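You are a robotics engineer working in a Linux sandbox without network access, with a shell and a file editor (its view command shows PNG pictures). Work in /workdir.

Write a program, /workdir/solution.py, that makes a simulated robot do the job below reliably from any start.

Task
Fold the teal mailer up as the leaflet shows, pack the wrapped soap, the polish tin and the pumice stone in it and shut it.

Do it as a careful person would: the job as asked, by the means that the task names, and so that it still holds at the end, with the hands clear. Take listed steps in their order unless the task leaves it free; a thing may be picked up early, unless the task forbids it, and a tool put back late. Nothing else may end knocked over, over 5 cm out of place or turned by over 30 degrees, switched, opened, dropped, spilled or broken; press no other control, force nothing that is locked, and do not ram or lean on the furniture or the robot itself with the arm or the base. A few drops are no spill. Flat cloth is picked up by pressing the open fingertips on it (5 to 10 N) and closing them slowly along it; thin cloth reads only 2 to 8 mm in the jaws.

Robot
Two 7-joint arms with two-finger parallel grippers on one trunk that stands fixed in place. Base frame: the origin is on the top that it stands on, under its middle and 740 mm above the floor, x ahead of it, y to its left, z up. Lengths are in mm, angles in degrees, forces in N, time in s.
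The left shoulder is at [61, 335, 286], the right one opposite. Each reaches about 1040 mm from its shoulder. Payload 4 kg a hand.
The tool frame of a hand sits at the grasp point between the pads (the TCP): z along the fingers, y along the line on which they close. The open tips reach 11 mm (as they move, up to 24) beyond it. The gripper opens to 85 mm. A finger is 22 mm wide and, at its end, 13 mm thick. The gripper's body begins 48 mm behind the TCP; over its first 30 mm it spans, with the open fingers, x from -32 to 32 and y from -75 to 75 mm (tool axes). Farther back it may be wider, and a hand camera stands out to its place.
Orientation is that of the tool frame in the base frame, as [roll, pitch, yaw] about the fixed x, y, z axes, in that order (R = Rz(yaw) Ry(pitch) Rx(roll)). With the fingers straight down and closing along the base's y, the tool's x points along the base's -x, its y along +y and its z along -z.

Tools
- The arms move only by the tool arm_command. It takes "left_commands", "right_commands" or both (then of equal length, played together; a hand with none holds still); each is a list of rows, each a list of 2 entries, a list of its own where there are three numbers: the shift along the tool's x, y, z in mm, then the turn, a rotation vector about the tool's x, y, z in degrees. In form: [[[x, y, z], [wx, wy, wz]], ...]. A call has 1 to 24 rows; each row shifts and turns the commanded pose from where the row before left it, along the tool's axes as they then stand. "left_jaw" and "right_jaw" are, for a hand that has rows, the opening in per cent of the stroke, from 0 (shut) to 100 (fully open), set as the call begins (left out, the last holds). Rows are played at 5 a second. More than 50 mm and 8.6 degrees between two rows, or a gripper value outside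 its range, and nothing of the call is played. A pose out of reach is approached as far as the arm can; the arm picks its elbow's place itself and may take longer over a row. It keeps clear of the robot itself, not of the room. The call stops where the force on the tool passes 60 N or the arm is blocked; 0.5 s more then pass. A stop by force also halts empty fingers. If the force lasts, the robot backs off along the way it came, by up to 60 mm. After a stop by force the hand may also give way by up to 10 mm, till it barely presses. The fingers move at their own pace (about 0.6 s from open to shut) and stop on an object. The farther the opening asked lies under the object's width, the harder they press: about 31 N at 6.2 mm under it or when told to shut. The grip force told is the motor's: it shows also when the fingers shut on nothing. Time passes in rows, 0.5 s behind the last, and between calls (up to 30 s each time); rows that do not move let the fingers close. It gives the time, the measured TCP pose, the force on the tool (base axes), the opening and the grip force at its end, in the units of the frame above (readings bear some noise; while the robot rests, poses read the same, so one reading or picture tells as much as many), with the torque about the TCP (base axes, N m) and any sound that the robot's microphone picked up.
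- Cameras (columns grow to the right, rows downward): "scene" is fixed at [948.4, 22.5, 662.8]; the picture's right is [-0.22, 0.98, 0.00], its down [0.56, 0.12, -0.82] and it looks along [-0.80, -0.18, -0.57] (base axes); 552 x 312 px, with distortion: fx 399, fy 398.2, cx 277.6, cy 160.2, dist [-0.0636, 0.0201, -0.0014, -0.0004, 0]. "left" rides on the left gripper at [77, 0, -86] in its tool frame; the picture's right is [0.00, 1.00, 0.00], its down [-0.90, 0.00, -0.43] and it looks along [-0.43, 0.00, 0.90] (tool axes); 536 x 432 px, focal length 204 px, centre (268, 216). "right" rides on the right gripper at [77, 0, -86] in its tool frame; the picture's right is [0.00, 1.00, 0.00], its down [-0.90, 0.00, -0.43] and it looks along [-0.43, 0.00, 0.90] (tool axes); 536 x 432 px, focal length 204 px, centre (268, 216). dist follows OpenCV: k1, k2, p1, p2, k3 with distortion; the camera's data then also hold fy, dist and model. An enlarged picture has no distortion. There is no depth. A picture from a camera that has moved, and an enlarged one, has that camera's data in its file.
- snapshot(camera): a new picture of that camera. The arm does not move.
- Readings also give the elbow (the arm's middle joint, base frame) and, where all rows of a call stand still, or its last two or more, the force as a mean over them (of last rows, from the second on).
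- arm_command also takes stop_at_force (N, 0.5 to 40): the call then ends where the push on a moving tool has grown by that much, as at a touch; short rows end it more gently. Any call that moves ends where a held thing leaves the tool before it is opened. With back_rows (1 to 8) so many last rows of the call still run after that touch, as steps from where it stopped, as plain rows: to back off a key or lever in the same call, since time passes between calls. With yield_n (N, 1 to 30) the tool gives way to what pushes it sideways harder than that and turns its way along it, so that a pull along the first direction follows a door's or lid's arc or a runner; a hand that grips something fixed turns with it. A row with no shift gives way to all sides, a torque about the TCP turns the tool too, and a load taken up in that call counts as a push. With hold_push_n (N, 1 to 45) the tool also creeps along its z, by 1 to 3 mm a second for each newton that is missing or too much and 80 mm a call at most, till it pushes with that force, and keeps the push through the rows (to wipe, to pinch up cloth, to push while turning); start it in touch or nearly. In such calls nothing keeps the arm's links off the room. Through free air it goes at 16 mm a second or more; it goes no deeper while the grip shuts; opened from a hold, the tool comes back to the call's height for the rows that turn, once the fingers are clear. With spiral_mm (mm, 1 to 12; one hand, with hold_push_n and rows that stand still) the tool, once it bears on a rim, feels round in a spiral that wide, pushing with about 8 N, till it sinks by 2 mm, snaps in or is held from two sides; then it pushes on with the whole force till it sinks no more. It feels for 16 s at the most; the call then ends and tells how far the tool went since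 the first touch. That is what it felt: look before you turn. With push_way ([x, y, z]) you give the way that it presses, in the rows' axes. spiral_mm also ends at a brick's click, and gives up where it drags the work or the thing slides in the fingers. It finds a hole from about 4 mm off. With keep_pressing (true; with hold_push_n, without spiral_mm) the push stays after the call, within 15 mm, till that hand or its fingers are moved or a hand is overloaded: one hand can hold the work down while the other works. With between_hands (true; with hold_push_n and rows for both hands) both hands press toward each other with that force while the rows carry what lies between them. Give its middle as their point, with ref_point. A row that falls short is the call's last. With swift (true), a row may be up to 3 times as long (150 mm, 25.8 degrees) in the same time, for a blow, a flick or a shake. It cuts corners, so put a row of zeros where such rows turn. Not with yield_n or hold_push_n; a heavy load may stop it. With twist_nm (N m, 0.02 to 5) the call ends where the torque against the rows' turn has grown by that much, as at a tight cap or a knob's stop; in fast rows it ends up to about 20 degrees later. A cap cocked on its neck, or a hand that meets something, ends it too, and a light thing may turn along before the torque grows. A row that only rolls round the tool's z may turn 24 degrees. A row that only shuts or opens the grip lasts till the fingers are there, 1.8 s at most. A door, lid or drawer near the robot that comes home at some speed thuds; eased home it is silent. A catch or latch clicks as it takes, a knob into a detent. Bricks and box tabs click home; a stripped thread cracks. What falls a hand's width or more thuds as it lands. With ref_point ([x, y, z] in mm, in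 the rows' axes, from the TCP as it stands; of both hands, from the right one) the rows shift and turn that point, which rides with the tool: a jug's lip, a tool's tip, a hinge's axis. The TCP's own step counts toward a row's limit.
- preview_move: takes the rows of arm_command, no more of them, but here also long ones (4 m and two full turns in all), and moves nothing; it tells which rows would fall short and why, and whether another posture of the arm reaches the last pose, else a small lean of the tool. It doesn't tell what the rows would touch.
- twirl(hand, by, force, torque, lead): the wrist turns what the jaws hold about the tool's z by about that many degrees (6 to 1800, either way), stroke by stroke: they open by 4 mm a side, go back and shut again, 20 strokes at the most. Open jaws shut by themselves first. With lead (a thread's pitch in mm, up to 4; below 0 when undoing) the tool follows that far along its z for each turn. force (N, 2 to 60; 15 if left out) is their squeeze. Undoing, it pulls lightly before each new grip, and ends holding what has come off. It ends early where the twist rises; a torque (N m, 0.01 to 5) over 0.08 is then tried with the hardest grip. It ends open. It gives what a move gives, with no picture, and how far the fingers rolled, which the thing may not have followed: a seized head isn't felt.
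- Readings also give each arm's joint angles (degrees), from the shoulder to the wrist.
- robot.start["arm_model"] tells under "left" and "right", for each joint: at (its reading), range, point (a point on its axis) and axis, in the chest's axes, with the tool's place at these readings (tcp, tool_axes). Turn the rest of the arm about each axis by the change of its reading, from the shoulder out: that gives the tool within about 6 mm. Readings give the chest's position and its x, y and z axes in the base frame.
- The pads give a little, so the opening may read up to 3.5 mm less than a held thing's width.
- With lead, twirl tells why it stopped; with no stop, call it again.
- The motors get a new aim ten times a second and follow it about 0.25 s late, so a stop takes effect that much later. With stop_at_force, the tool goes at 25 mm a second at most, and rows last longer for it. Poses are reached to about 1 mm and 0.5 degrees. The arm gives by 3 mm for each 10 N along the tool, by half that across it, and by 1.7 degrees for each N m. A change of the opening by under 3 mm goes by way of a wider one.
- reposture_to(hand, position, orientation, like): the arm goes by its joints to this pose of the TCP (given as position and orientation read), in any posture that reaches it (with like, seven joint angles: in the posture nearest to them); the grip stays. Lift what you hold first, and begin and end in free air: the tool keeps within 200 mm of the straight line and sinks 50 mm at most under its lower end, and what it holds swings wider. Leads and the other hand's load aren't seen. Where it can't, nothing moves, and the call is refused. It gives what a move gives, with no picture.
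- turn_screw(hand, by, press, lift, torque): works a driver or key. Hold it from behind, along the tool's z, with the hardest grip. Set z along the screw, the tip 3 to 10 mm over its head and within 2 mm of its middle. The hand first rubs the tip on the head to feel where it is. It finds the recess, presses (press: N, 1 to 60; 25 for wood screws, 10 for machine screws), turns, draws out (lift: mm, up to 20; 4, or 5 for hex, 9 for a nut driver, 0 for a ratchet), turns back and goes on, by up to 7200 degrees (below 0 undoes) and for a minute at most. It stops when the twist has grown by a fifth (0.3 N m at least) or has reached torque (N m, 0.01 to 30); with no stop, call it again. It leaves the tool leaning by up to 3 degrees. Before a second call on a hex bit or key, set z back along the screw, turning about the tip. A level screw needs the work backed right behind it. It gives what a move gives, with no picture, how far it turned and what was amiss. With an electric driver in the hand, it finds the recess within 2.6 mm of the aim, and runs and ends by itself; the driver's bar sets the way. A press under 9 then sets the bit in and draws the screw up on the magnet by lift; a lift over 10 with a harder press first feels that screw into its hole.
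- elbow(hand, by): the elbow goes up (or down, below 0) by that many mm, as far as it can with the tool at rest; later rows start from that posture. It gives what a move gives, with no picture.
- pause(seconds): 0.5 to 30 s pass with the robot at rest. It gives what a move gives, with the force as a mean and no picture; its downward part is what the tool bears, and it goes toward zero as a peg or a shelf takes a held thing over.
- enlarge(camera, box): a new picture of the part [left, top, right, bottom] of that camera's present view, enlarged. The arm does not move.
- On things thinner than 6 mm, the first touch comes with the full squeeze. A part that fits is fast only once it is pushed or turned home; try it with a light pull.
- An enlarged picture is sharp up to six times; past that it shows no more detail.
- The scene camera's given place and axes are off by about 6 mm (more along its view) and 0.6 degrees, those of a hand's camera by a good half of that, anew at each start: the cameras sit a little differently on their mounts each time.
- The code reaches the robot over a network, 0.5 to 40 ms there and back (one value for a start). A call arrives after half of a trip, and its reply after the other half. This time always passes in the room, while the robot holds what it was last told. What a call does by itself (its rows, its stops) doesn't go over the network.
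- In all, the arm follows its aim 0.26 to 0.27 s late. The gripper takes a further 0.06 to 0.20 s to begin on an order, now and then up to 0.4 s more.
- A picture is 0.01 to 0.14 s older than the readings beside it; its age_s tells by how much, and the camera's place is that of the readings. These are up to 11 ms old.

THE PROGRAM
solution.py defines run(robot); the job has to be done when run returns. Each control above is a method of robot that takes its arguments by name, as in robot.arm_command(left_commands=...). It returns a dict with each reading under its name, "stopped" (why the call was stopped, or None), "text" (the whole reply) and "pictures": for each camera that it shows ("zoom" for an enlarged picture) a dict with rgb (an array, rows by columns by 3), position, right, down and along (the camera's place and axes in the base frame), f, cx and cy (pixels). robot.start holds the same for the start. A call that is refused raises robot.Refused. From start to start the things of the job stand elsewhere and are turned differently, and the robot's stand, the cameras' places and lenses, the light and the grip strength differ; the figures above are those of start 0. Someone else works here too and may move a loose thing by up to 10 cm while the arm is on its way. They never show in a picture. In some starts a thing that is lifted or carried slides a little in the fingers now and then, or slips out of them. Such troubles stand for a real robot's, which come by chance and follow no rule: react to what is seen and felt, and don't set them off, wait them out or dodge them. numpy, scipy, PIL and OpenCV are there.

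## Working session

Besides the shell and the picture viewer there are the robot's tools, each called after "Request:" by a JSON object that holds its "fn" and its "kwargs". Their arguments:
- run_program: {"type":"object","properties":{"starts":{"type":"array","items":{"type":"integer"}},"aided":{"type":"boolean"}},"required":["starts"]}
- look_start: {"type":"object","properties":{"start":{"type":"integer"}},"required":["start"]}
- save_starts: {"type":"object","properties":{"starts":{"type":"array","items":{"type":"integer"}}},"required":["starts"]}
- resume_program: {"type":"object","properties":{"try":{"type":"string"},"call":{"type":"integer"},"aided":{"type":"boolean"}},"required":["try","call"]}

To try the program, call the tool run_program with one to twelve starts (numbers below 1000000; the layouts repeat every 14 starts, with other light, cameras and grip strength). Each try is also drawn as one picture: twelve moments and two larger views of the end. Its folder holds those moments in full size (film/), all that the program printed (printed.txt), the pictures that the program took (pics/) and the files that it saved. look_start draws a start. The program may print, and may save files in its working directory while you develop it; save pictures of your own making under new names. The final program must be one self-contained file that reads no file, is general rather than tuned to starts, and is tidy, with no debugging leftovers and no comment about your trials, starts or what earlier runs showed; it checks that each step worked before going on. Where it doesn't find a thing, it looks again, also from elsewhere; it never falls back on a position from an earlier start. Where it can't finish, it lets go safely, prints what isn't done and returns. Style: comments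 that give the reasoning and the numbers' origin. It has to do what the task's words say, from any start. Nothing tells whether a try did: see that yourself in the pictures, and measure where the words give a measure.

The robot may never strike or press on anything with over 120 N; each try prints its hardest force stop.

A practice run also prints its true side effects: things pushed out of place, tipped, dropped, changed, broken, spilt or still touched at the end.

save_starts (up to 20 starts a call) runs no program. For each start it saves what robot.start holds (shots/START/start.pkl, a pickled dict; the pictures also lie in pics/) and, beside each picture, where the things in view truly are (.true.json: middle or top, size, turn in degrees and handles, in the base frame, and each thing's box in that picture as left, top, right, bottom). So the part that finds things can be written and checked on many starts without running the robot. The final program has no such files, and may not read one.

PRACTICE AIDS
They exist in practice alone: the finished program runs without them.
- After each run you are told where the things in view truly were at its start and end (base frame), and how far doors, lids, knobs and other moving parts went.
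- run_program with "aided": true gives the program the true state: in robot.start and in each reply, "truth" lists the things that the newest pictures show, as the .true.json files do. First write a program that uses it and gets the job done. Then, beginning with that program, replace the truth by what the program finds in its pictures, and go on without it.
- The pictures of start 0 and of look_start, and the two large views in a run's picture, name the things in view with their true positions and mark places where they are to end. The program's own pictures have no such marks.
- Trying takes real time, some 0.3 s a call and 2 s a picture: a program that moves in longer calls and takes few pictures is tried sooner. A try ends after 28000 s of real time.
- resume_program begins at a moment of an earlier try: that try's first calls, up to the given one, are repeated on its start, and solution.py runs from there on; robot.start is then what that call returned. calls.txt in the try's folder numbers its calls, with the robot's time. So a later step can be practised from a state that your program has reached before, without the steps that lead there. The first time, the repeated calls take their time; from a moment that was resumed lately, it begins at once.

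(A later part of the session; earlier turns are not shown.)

```bash
cd /workdir; cat s/steps.py
```

```text
# ---------------------------------------------------------------- the steps
def arc(angle, radius):
    """Outward and up from a crease to a point on the outer face of a panel that is folded by that angle."""
    return radius * cs(angle) + 1.5 * sn(angle), 1.5 + radius * sn(angle) - 1.5 * cs(angle)


def on_tuck(u, slope, fold, radius, behind=0):
    """A point of the tuck flap, when the lid stands so many degrees up from lying back."""
    way = slope + fold
    return np.array([u, 63.4 + 109 * cs(slope) + radius * cs(way) + behind * sn(way), 62 + 109 * sn(slope) + radius * sn(way) - behind * cs(way)])


def hooking(frame, edge):
    """Frames that bring one pad down behind a flap with its upper edge at `edge`, and draw it forward to where `frame` pinches it."""
    (p, R), width, folds = frame
    end = p + R[:, 2] * tip_z(width)
    start = np.array([end[0], max(end[1], edge[1]) + 14, min(end[2], edge[2] - 18)])
    return [(pad_at(point, R, 60, V), 60, state) for point, state in ((start + 55 * Z, {}), (start, {}), (end, folds))]


def lid_at(slope):
    return {"back": 84, "lid": slope - 84}


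class Job(Handler):
    """The leaflet's steps. Each one starts from the folds that were last seen, so that it can be tried again."""

    def measure(self, hand, name, angles):
        """Measures a fold, whose likeliest angles come first."""
        self.look(hand, states=[{name: angle} for angle in angles])

    def pinch_flap(self, hand, frame):
        self.follow(hand, [frame] * 2, 8, jaws={hand: 0})
        if not 1.3 < self.rig.width(hand) < 8:
            raise Failed("the flap is not between the fingers")

    def bite(self, hand, outside, edge, inward, force):
        """Presses a pad, which just touches the bench, against the edge of a flat panel, and lifts it by friction along the frames `edge`."""
        def pressed(frame):  # It is the wrist that gives way, by a degree for 6 mm. The hand is turned to make up for it.
            p, R = frame[0]
            return (p + inward * off + Z * up, rot(np.cross(inward, Z), off / 6) @ R), *frame[1:]

        rig = self.rig
        self.follow(hand, [outside] * 4, 6)
        up, off = np.clip((rig.force(hand)[2] - 3) / 3, -0.5, 3), 1
        for _ in range(8):
            self.follow(hand, [pressed(edge[0])] * 4, 4)
            felt = rig.force(hand)
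            missing = force + 0.7 * max(0, felt[2]) + felt @ self.M.R @ inward  # the bench's friction takes a part
            if missing < 1.5:
                break
            off += min(4, 0.6 * missing)
            up += np.clip((felt[2] - 3) / 6, -0.3, 1)
        self.follow(hand, [pressed(frame) for frame in edge[1:]], 2.2)

    def fold_front(self, last):
        """A pad lifts the wall's edge by friction, gets under it and takes it round to the angle `last`.

        The first lift needs the holding hand in line with the pad, or the blank turns away. For the second it stands aside."""
        first, lifting = self.folds.get("front", 0), last < 90

        def pad(c, angle, radius=None):
            out, up = arc(angle, radius or np.interp(angle, (0, 60, 120), (55, 46, 45)))
            R = tool(c.camera, np.interp(angle, (20, min(last, 100)), (7, c.forward)), c.side)  # 7 degrees keep the other finger off the card
            up += 11 * abs(sn(c.side)) - np.interp(angle, (0, 10), (1, 0))
            return pad_at((c.u, -56.5 - out, up), R, 48, -V), 48, {"front": angle}

        def over(c):
            return [pad(c, angle) for angle in (8, 15, 30, 45, 60, 75, 90, 110, 130, 145, 160) if min(first - 15, 45) <= angle <= last]

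        def frames(c):
            outside = pad(c, 0 if lifting else first - 12, 66)
            return [moved(outside, 25 * Z), outside] + over(c)

        works = options(frames, lambda c: abs(c.side) / (20 if lifting else 40) + c.forward / 100,
                        u=(-70, -40, 40, 70), camera=(0, 180), side=(0, -15, 15), forward=(7, 25))
        holds = presses(u=(-70, -45, -20, 20, 45, 70), v=[29 if lifting else 25], camera=(-90, -45, -135, 0, 180, 90),
                        forward=(0, -15 if lifting else 25), side=(0, -15, 15, -30, 30))
        hand, c = self.prepare(works, holds, 48 if lifting else 44, give=0, spacing=50 if lifting else 160)
        self.follow(hand, frames(c)[:2], 6)
        if lifting:  # The crease yields with 3.6 N at the edge, which takes a bite of 13 N. At 23 N the blank creeps away.
            self.bite(hand, pad(c, 0, 66), [pad(c, angle, 54) for angle in (0, 10, 20, 30, 38)], V, 17 + 1.5 * len(self.tried))
            self.follow(hand, [pad(c, 30, 62), pad(c, 6, 64)], 8)
        self.follow(hand, over(c), 5)
        self.rig.call("pause", seconds=3 if lifting else 9)  # the crease creeps for about 10 s
        back = [pad(c, angle) for angle in np.linspace(last, last / 2 - 5, 4)] + [pad(c, last / 2 - 5, 66)] * lifting
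        self.follow(hand, back + [moved(back[-1], 50 * Z)], 12)
        self.let_go(other(hand))
        if not lifting:  # the ears have met the end strips and are bent back
            self.folds.update({("front ear", s): -22 for s in (1, -1)})
        self.measure(hand, "front", (28, 0) if lifting else range(87, 10, -12))

    def raise_back(self):
        """The back wall has no free edge. So it is held flat, and the floor is tipped up by the front wall."""
        def tipped(c, angle):
            (p, R), hinge, turn = astride(c)[-1][0], np.array([c.u, -56.5, 1.5]), rot(U, -angle / 4)
            p = hinge + 113 * (V - cs(angle) * V + sn(angle) * Z) + turn @ (p - hinge)
            return (p, turn @ R), 3, {"floor": angle, "back": angle, "front": 90 - 0.75 * angle}

        def frames(c):
            return astride(c) + [tipped(c, angle) for angle in range(16, 81, 16)] + [(*astride(c)[-1][:2], {"back": a}) for a in (8, 16, 28, 42)]

        holds = presses(130, u=(-80, -50, 50, 80), v=[88], camera=range(-135, 181, 45), forward=(-8, -16), side=(0, -20, 20, -40, 40))
        hand, c = self.prepare(pinches(frames=frames), holds, 30, overhang=45, shared=8)
        self.follow(hand, frames(c)[3:8], 12)
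        self.rig.call("pause", seconds=9)  # with the wall under 33 degrees, the blank would rock over onto it
        self.rig.shift(other(hand), 22 * Z, mm=8)
        self.follow(hand, [tipped(c, 60), tipped(c, 45)], 12)
        self.rig.shift(other(hand), 110 * Z)
        self.grips[other(hand)] = None
        self.follow(hand, [tipped(c, angle) for angle in (30, 15, 0)], 12)
        self.folds["front"] = 90
        self.measure(other(hand), "back", (39, 46, 32, 24, 16, 8, 0))

    def fold_back(self):
        """A finger hooks behind a wing of the lid and stands it up. Then the hand pinches it and lays the wall over."""
        first = self.folds["back"] + self.folds.get("lid", 0) * 0.6

        def hook(c, angle, behind=0):
            out, up = arc(angle, 156)
            R = tool(c.camera, 0, c.s * c.side)
            return pad_at((c.s * 116, 56.5 + out + behind, up - np.interp(angle, (30, 90), (22, 34))), R, 60, V), 60, {"back": angle}

        def held(c, angle):
            point = c.s * 116, 56.5 + 61 * cs(angle), 61 * sn(angle) + 62
            return tips_at(point, tool(c.camera, 0, c.s * c.side), 3), 3, {"back": angle, "lid": 90 - angle}

        def raising(c):
            return [moved(hook(c, first - 2, 18), 50 * Z), hook(c, first - 2, 18)] + [hook(c, angle) for angle in np.linspace(first, 80, 4)]

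        def frames(c):
            return raising(c) + [held(c, angle) for angle in (90, 105, 120, 136, 152)] + [(*moved(held(c, 90), 80 * Z)[:2], {"back": 84, "lid": -27})]

        works = options(frames, lambda c: c.side / 100, s=(1, -1), camera=(0, 180), side=(0, 15, 30))
        hand, c = self.prepare(works, pinches(), 0, give=10, overhang=20, shared=9)
        self.follow(hand, raising(c), 12)
        self.pinch_flap(hand, held(c, 84))
        self.follow(hand, [held(c, 90)], 4)
        # Bearing on the wall's top keeps the floor down, so that the other hand can make room.
        sunk = self.rig.bear(hand, 20)
        self.follow(hand, [moved(held(c, angle), sunk) for angle in (100, 110, 120)], 4)
        self.let_go(other(hand))
        self.make_way(other(hand), [self.M.pose(held(c, 152)[0])], room=170)
        self.follow(hand, [moved(held(c, angle), sunk) for angle in (130, 140, 152)], 4)
        self.rig.call("pause", seconds=8)
        self.follow(hand, [moved(held(c, angle), sunk) for angle in (138, 122, 109)], 8)
        self.rig.jaws(hand, 85)
        self.follow(hand, [moved(held(c, 90), 10 * Z), moved(held(c, 85), 90 * Z)], 15)
        self.folds.update({("back ear", s): -16 for s in (1, -1)})
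        self.look(hand, states=[{"back": back, "lid": lid} for back in range(84, 0, -8) for lid in range(-28, 60, 11)])

    def fold_ear(self, wall, s):
        """The shut fingers sweep an ear round till it lies against its wall."""
        name, back = (wall + " ear", s), wall == "back"
        first = self.folds[name]

        def pushed(c, angle):
            camera = -np.interp(angle, (10, 100), (c.turn, 90 if back else c.turn))
            R = tool(90 + s * (camera - 90), np.interp(angle, (30, 150), (c.ahead, c.forward)), s * np.interp(angle, (10, 90, 150), (c.side, 0, c.last)))
            at = s * (100 + np.interp(angle, (10, 60, 150), (46 if back else 38, 37, 40))), 71 if back else -79
            tip = touching(name, {**self.folds, **upright, name: angle}, at, R, SHUT)
            return tips_at(tip + Z * max(0, 7 - (tip + SHUT @ R.T)[:, 2].min()), R, 0), 0, {**upright, name: max(angle, first)}

        def frames(c):
            sweep = [pushed(c, angle) for angle in np.linspace(first, 166, 10)]
            behind = moved(sweep[0], V * (12 if back else -12))
            return [moved(behind, (s * 32, 0, 20)), behind] + sweep

        upright = {} if back else {"front": 90}
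        choices = (dict(turn=(0, 45, 90), side=(0, 15, 30), ahead=(15, 30, 40), forward=(10, 25)) if back
                   else dict(turn=(90, -90), side=(0, 15), ahead=[0], forward=(0, -10)))
        works = options(frames, lambda c: (back * c.turn / 3 + c.side + c.ahead + c.last + abs(c.forward)) / 150, last=(0, 15), **choices)
        works = [o for o in works if not back or o.choice.turn < 90 or o.choice.ahead == 40]  # or the hand fouls the wing
        hand, c = self.prepare(works, pinches(self.sides()))
        self.ease(hand, frames(c), 10)
        self.rig.call("pause", seconds=2)
        self.follow(hand, [moved(pushed(c, angle), up * Z) for angle, up in ((145, 0), (120, 6), (95, 16), (80, 60))], 16, 8)
        self.measure(hand, name, (93, 60, 30, 0))

    def right_back_wall(self, s):
        """Folding its ear lets the back wall sink. A push on the ear's upper edge stands it up again."""
        def frames(c):
            R = tool(90 - s * (c.turn + 90), c.forward, s * c.side)

            def pushed(wall, above=0):
                Q, t = placed({"back": wall, ("back ear", s): 90})["back ear", s]
                return tips_at(Q @ (s * 142, 103.2, 1.5) + t + (0, -4, above), R, 0), 0, {"back": min(wall, 90)}
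            return [pushed(first, 20), pushed(first), pushed(80), pushed(90), pushed(93)]

        first = self.folds["back"] - 3
        works = options(frames, lambda c: (c.turn / 3 + c.side + c.forward) / 100, turn=(0, 45), side=(0, 15), forward=(10, 25))
        hand, c = self.prepare(works, pinches())
        self.follow(hand, frames(c), 4)
        self.rig.call("pause", seconds=8)
        self.rig.shift(hand, 30 * Z, mm=10)
        self.measure(hand, "back", range(84, 60, -5))

    def roll(self, s):
        """An end strip is lifted like the front wall, rolled over the ears, and pressed down till its tabs click into the floor."""
        rig, strip = self.rig, [("outer", s), ("top", s), ("inner", s)]
        outer, top, inner = strip

        def outer_pad(c, crease, angle, radius, folds):
            out, up = arc(angle, radius)
            up += 11 * sn(c.forward) - np.interp(angle, (0, 5), (1, 0))
            return pad_at((s * (crease + out), np.interp(angle, (55, 100), (-28, -20)), up), tool(-90, c.forward, s * 7), 54, s * U), 54, folds

        def curl(c, angle, radius=62):
            return outer_pad(c, 167, angle, radius, {inner: angle})

        def lift(c, angle):
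            return outer_pad(c, 103.5, 18 + 1.1 * angle, np.interp(angle, (0, 35), (104, 98)), {outer: angle, top: 45})

        def over(c, angle, fold, radius, lean):
            """The inner finger's back pushes the strip over. It stays close to the creases, or only the softest one would fold."""
            share = ramp(fold, 30, 92)
            R = tool(-90, c.forward + (19 - c.forward) * share, s * lean)
            folds = {outer: angle, top: max(0, fold - 25), inner: min(fold, 25)}
            tip = touching(inner, folds, (s * (170.5 + radius), 22 * share), R, FINGER * (1, -s * np.sign(R[0, 1]), 1))
            return pad_at(tip, R, 54, -s * U), 54, folds

        def down(z, width, side=0, forward=38, fold=99):
            """Astride the wall, and leaning so far that the palm comes down on its top before the tips reach the floor."""
            return pad_at((s * 106, 28, z), tool(-90, forward, s * side), width, s * U), width, {outer: 90, top: 81, inner: fold}

        def lifting(c):
            return [moved(curl(c, 0, 75), 25 * Z), curl(c, 0, 75), curl(c, 40)] + [lift(c, angle) for angle in range(0, 76, 15)]

        def rolling(c):
            pushes = [over(c, *a) for a in ((28, 22, 42, c.side), (50, 28, 30, c.side), (72, 30, 14, c.side), (90, 33, 8, 20),
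                                            (90, 55, 11, 25), (90, 75, 19, 25), (90, 92, 29, 25))]
            return [moved(pushes[0], 60 * Z), *pushes, down(41, 54, 22, 22, 15)]

        # The jaws close as the hand goes down, so that the inner fingertip keeps 42 mm from the wall's top and can't slip off the strip.
        closing = [down(36, 44, 14, 30, 35), down(33, 34, 5, 38, 55), down(31, 24, fold=70), down(31, 16, fold=85)]

        def measure(*states):
            self.look(hand, states=[dict(zip(strip, state)) for state in states])

        flat = bool(self.folds.get(outer, 0) < 22)
        if flat and not self.sides():
            self.right_back_wall(s)
        works = options(lambda c: lifting(c) * flat + rolling(c) + closing[:3] + [down(80, 44)], lambda c: (c.forward + 15 - c.side) / 100,
                        forward=(0, 15, 30), side=(0, 15))
        hand, c = self.prepare(works, pinches(self.sides()))
        if flat:
            self.follow(hand, lifting(c)[:2], 6)
            if self.folds.get(inner, 0) + self.folds.get(top, 0) < 12:
                self.bite(hand, curl(c, 0, 75), [curl(c, angle) for angle in range(0, 51, 10)], -s * U, 10)
                self.follow(hand, [curl(c, 40, 72), curl(c, 6, 72)], 12)
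            self.follow(hand, [curl(c, 6, 56), curl(c, 17, 53), curl(c, 30, 51)], 5)
            self.follow(hand, lifting(c)[3:], 7)
            self.follow(hand, [lift(c, 55), lift(c, 35), lift(c, 18)], 15)
            self.follow(hand, [moved(lift(c, 18), 45 * Z), rolling(c)[0]], 25, 8)
            measure((39, 12, 12), (20, 12, 12), (3, 12, 12), (0, 0, 0))
            if self.folds[outer] < 22:
                raise Failed("the end strip stayed down")
        rig.heard, stood = "", self.folds[outer] >= 80
        self.follow(hand, rolling(c)[:2], 25, 8)
        self.ease(hand, rolling(c)[2:], 6, 4)
        for frame in closing:
            self.follow(hand, [frame], 5, 4, jaws={hand: frame[1]})
        self.follow(hand, [down(31, 11)] * 4, 6, jaws={hand: 0})
        rig.jaws(hand, 8)  # a light grip, in which the wall can slide
        if rig.width(hand) > 36:
            raise Failed("the end strip does not roll in")
        self.follow(hand, [down(10, 11)], 4, stop_at_force=16)
        for force in (28, 35, 42, 49):  # the tabs go in at 10 to 42 N
            if "click" not in rig.heard:
                rig.bear(hand, force)
        rig.bear(hand, 0)
        rig.jaws(hand, 44)
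        self.follow(hand, [down(80, 44)], 20)
        measure((90, 81, 99), (52, 37, 70), (51, 52, 45), (70, 65, 70), (39, 12, 12))
        if self.folds[outer] < 80 or not ("click" in rig.heard or stood):
            raise Failed("the side wall's tabs did not catch")
        self.folds.update({outer: 90, top: 81, inner: 99, ("front ear", s): 90, ("back ear", s): 90, "front": 90})
        self.locked |= {*strip, ("front ear", s), ("back ear", s), "front"}

    def lay_in(self, name, s):
        """The goods lie side by side across the floor. The hand can't get near a side wall, so it sets them down farther in."""
        rig, width = self.rig, THINGS[name][1]

        def frames(c, off=0):
            u = s * (51 - width / 2) if s else 2
            lowered = Frame(u, 5 - off, c.turn).pose(shifted(grasp(c.lean, width), Z * (6 if s else 17))), width + 8, {}
            return [moved(lowered, (85 if s else 70) * Z), lowered]

        for turn in range(8):
            picks, before = self.best_picks(name), self.M
            works = options(frames, lambda c: np.minimum(picks[c.lean][0], 6) + abs(c.lean[0]) / 50, lean=LEANS[:3], turn=(90, -90))
            with contextlib.suppress(NoWay):
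                hand, c = self.prepare(works, give=2, exposed=[name])
                cost = picks[c.lean][0][HANDS.index(hand)]
                # A thing that only a hand with a steep lean can take is first laid down in the open.
                if self.M is not before or cost > 1.5 + turn / 2 and self.set_aside(name, self.M.out(card(self.folds))):
                    continue
                if cost < np.inf and self.pick(name, hand, c.lean):
                    break
        else:
            raise Failed(f"the {name} can't be taken")
        self.approach(hand, [self.M.pose(frame[0]) for frame in frames(c)])
        self.check_load(name)
        self.look(hand)
        above, lowered = frames(c, self.slid(name, self.views[0], c.lean) @ self.M.R @ V)
        self.follow(hand, [above], 20)
        height = self.set_down(name, hand, self.M.pose(lowered[0]), spare=24)
        self.follow(hand, [above], 20)
        self.inspect(name, hand, self.M.out(lowered[0][0]), height)

    def inspect(self, name, hand, near, height=0):
        self.look(hand)
        if not self.spot(name, self.views[:1], near, 30, height):
            self.seek(name)

    def stowed(self, name):
        """Whether a thing lies in the mailer, clear of where the lid's wings and tuck flap go down."""
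        if name not in self.packed:
            return False
        points = self.packed[name].out(lifted(outline(name), 0))
        return abs(points[:, 0]).max() < 87 and points[:, 1].min() > -48

    def push_out(self, name, s):
        """One pad pushes a thing toward its side wall. The hand leans away from that wall, so the other finger passes over the thing."""
        width, lying = THINGS[name][1], self.packed[name]

        def frames(c):
            R = tool(c.camera, c.forward, -25 * s)
            first, last = ((pad_at((s * u, lying.c[1], 11 + 11 * abs(R[2, 0])), R, 58, -s * U), 58, {}) for u in (s * lying.c[0] - width / 2 - 4, 79 - width))
            return [moved(first, 85 * Z), first, last]

        hand, c = self.prepare(options(frames, lambda c: abs(c.forward) / 50, camera=(90, -90), forward=(0, 15, -15)), give=2)
        above, first, last = frames(c)
        self.approach(hand, [self.M.pose(frame[0]) for frame in frames(c)], 58)
        self.look(hand)
        self.follow(hand, [above, moved(first, 20 * Z)], 20)
        self.ease(hand, [first, last], 5)
        self.follow(hand, [moved(last, -15 * s * U), moved(above, 15 * Z)], 15)
        self.inspect(name, hand, self.M.out(s * (79 - width / 2) * U))

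    def leaves_room(self, name, s):
        """False while a thing lies square on its own side and is still to be pushed out."""
        (length, width, _), lying = THINGS[name], self.packed.get(name)
        return bool(lying) and not (0 < s * lying.c[0] < 75 - width / 2 and (length == width or abs(cs(lying.yaw)) < 0.3))

    def slope(self):
        return self.folds.get("back", 0) + self.folds.get("lid", 0)

    def fold_wing(self, s):
        """A wing is pinched and turned square to the lid; then one finger lays it against the lid."""
        name, slope = ("wing", s), self.slope()
        Q, t = placed(self.folds)[name]

        def on_lid(u, along, off, slope):
            return np.array([s * u, 62 + along * cs(slope) - off * sn(slope), 62 + along * sn(slope) + off * cs(slope)])

        def turned(c, angle):
            point = on_lid(92 + 38 * cs(angle), 68, 38 * sn(angle), 90 - c.lean)
            return tips_at(point, tool(90 - s * (90 + angle), -c.lean), 3), 3, {**lid_at(90 - c.lean), name: angle}

        def pushed(u, along, off, slope, lean, angle):
            return pad_at(on_lid(u, along, off + 11, slope), tool(-90, -lean), 40, s * U), 40, {**lid_at(slope), name: angle}

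        def pushing(c):
            pushes = [pushed(90, 65, 24, 70, c.lean, 95), pushed(70, 58, 20, 66, 5, 135), pushed(56, 50, 12, 60, 0, 160), pushed(49, 48, 4, 52, 0, 170)]
            return pushes + [moved(pushes[2], (s * out, -ahead, up)) for out, ahead, up in ((5, 20, 10), (40, 45, 25), (55, 45, 90))]

        def turning(c):
            if flat:
                return hooking(turned(c, c.first), Q @ (s * 116, 210.5, 0) + t) + [turned(c, angle) for angle in np.linspace(c.first, 98, 5)]
            around = pushed(130, 65, 24, slope, c.lean, self.folds[name])
            return [moved(around, 60 * Z), around]

        flat = self.folds.get(name, 0) < 45
        works = options(lambda c: turning(c) + pushing(c), lambda c: (22 - c.lean) / 50 + (c.first - 22) / 100, lean=(8, 15, 22), first=(22, 36))
        hand, c = self.prepare(works, pinches(self.sides()))
        self.ease(hand, turning(c)[:3], 15)
        if flat:
            self.pinch_flap(hand, turning(c)[3])
            self.ease(hand, turning(c)[4:], 8, 7)
        self.ease(hand, pushing(c)[:4], 7, 5, jaws={hand: 40})
        self.rig.call("pause", seconds=1.5)
        self.follow(hand, pushing(c)[4:], 16)
        self.look(hand, states=[{name: angle, "lid": lid} for angle in range(96, -5, -16) for lid in (-22, -16, -28, -34)])

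    def fold_tuck(self):
        """The tuck flap is pinched and turned forward, which lays the lid back."""
        edge = on_tuck(0, self.slope(), self.folds.get("tuck", 0), 54)

        def held(c, slope, fold):
            R = tool(c.camera, slope + fold - 90, c.side)
            return tips_at(on_tuck(c.u, slope, fold, 24 + 11 * abs(sn(c.side))), R, 3), 3, {**lid_at(slope), "tuck": fold}

        def frames(c):
            turning = [held(c, *angles) for angles in ((66, 20), (50, 55), (38, 82), (28, 107), (60, 55))]
            return hooking(turning[0], edge) + turning + [moved(turning[-1], -70 * turning[-1][0][1][:, 2])]

        works = options(frames, lambda c: abs(c.side) / 50 + abs(c.u) / 200, u=(0, -30, 30), camera=(0, 180), side=(0, -15, 15))
        hand, c = self.prepare(works, pinches(self.sides()))
        self.ease(hand, frames(c)[:3], 15)
        self.pinch_flap(hand, frames(c)[3])
        self.ease(hand, frames(c)[4:7], 8, 5)
        self.rig.call("pause", seconds=2)
        self.follow(hand, frames(c)[7:8], 10, 5)
        self.rig.jaws(hand, 70, 2)
        self.follow(hand, frames(c)[8:], 20)
        self.look(hand, states=[{"tuck": angle, "lid": lid} for angle in range(53, -5, -13) for lid in (-22, -16, -28, -34)])

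    def shut(self):
        """A finger on the tuck flap swings the lid over, keeps the flap bent till it is behind the front wall, and presses the lid home."""
        slope, fold = self.slope(), self.folds["tuck"]

        def rim(c):
            R = tool(90 - 90 * c.s, c.forward, c.s * 25)
            on = tips_at((c.s * 105.5, 0, 65) + 3 * R[:, 0], R, 0), 0, {}
            return [moved(on, 25 * Z), on]

        def swung(c, slope, fold, lean):
            point = on_tuck(c.u, slope, fold, 36, np.interp(slope + fold, (120, 200), (7, 1.5))) + Z * 11 * abs(sn(c.side))
            return pad_at(point, tool(c.camera, lean, c.side), 50, -V), 50, {"back": 88, "lid": slope - 88, "tuck": fold}

        def home(c, slope, lean):
            point = c.u, 63 + 70 * cs(slope) + 1.5 * sn(slope), 62 + 70 * sn(slope) - 1.5 * cs(slope) + 11 * abs(sn(c.side))
            return pad_at(point, tool(c.camera, lean, c.side), 62, V), 62, {"back": 90, "lid": slope - 90, "tuck": 95}

        def frames(c):
            if slope > 150:  # the flap is in already
                return [moved(home(c, slope, 8), 50 * Z)]
            behind = *moved(swung(c, slope, fold, 0), 22 * np.array([0, sn(slope + fold), -cs(slope + fold)]))[:2], {}
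            swing = (62, 55, 0), (80, 72, 0), (95, 92, 0), (110, 106, 0), (130, 114, 3), (146, 118, 8), (156, 115, 16)
            return [moved(behind, 45 * Z), behind] + [swung(c, *a) for a in swing if a[0] > slope - 8]

        works = options(frames, lambda c: abs(c.side) / 50 + abs(c.u) / 200, u=(0, -30, 30), camera=(0, 180), side=(0, -15, 15))
        holds = options(rim, lambda c: c.forward / 100, lambda c: c, s=(1, -1), forward=(0, 15), thickness=[0])
        hand, c = self.prepare(works, holds, 30)
        self.ease(hand, frames(c), 7)
        self.ease(hand, [home(c, 165, 8), home(c, 173, 4), home(c, 178, 2)], 5, jaws={hand: 62})
        self.rig.bear(hand, 10)
        self.rig.shift(hand, 90 * Z, mm=15)
        self.let_go(other(hand))
        self.look(hand, states=[{"lid": lid, "tuck": tuck} for lid, tuck in ((96, 83), (80, 95), (92, 58), (65, 60), (40, 55), (10, 55), (-20, 55))])

    def stages(self):
        """The steps, each with its name, its means and its test. Within a stage an earlier step is done again if it has come undone."""
        def step(name, done, do, *arguments):
            return SimpleNamespace(name=name, done=done, do=functools.partial(do, *arguments), tries=0)

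        def at(name, least):
            return lambda: self.folds.get(name, 0) >= least

        def side(s, word):
            return [*(step(f"fold the {word} {wall} ear", at((wall + " ear", s), 70), self.fold_ear, wall, s) for wall in ("front", "back")),
                    step(f"roll the {word} side wall", lambda: s in self.sides(), self.roll, s)]

        def packing(name, s):
            return [step(f"pack the {name}", lambda: self.stowed(name), self.lay_in, name, s),
                    step(f"push the {name} aside", lambda: self.leaves_room(name, s), self.push_out, name, s)][:2 if s else 1]

        return [
            [step("find the mailer and the goods", lambda: self.bare is not None, self.survey)],
            [step("lift the front wall", at("front", 17), self.fold_front, 60), step("fold the front wall", at("front", 70), self.fold_front, 160)],
            [step("raise the back wall", at("back", 20), self.raise_back), step("fold the back wall", at("back", 72), self.fold_back)],
            side(1, "first"), side(-1, "second"), sum(map(packing, THINGS, (1, -1, 0)), []),
            [step("fold the first wing", at(("wing", 1), 80), self.fold_wing, 1), step("fold the second wing", at(("wing", -1), 80), self.fold_wing, -1),
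             step("fold the tuck flap", at("tuck", 35), self.fold_tuck),
             step("shut the lid", lambda: self.slope() > 172 and self.folds["tuck"] > 70, self.shut)],
        ]

    def withdraw(self, hand):
        """Frees a hand from the card. It may be hooked under a flap, so it goes back the way it came before it rises."""
        rig = self.rig
        if self.grips[hand]:
            return self.let_go(hand)
        back = rig.trail[hand][::-1] * (hand != rig.loaded)
        if hand != rig.loaded and 1 < rig.width(hand) < 30:
            rig.jaws(hand, 44)
        if back and not rig.move({hand: back}, 10, 6, stop_at_force=18):
            rig.jaws(hand, 85)
        if rig.aim[hand][0][2] < 150:
            rig.shift(hand, -60 * unit(rig.aim[hand][1][:, 2] - Z), mm=10, stop_at_force=25)

    def recover(self):
        """After a failure: frees the hands, the holding one last, gets rid of a load, and sees how things stand."""
        for hand in sorted(HANDS, key=lambda hand: bool(self.grips[hand])):
            with contextlib.suppress(Failed):
                self.withdraw(hand)
            self.rig.trail[hand] = []
        with contextlib.suppress(Failed):
            if self.rig.loaded:
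                self.unload()
            if self.M:
                self.reassess()

    def attempt(self, step):
        self.attempted, step.tries = None, step.tries + 1
        try:
            step.do()
            if not step.done():
                raise Failed("it did not hold")
        except Failed as failure:
            print(f"Could not {step.name}: {failure}")
            self.tried.append(self.attempted)
            self.recover()

    def complete(self, stage):
        """Gives each step up to four tries, in another way if there is a good one."""
        self.tried, self.dead_ends = [], []
        while not all(step.done() for step in stage):
            step = next(step for step in stage if not step.done())
            if step.tries == 4:
                return False
            self.attempt(step)
        return True

    def stand_clear(self):
        for hand in HANDS:
            with contextlib.suppress(Failed):
                self.let_go(hand)
                if self.M:
                    self.make_way(hand, [(self.M.out(100 * Z), tool(0))], room=260)


def run(robot):
    job = Job(Rig(robot))
    stages = job.stages()
    for i, stage in enumerate(stages):
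        if not job.complete(stage):
            print("Not done:", ", ".join(step.name for later in stages[i:] for step in later if not step.done()))
            break
    job.stand_clear()
```

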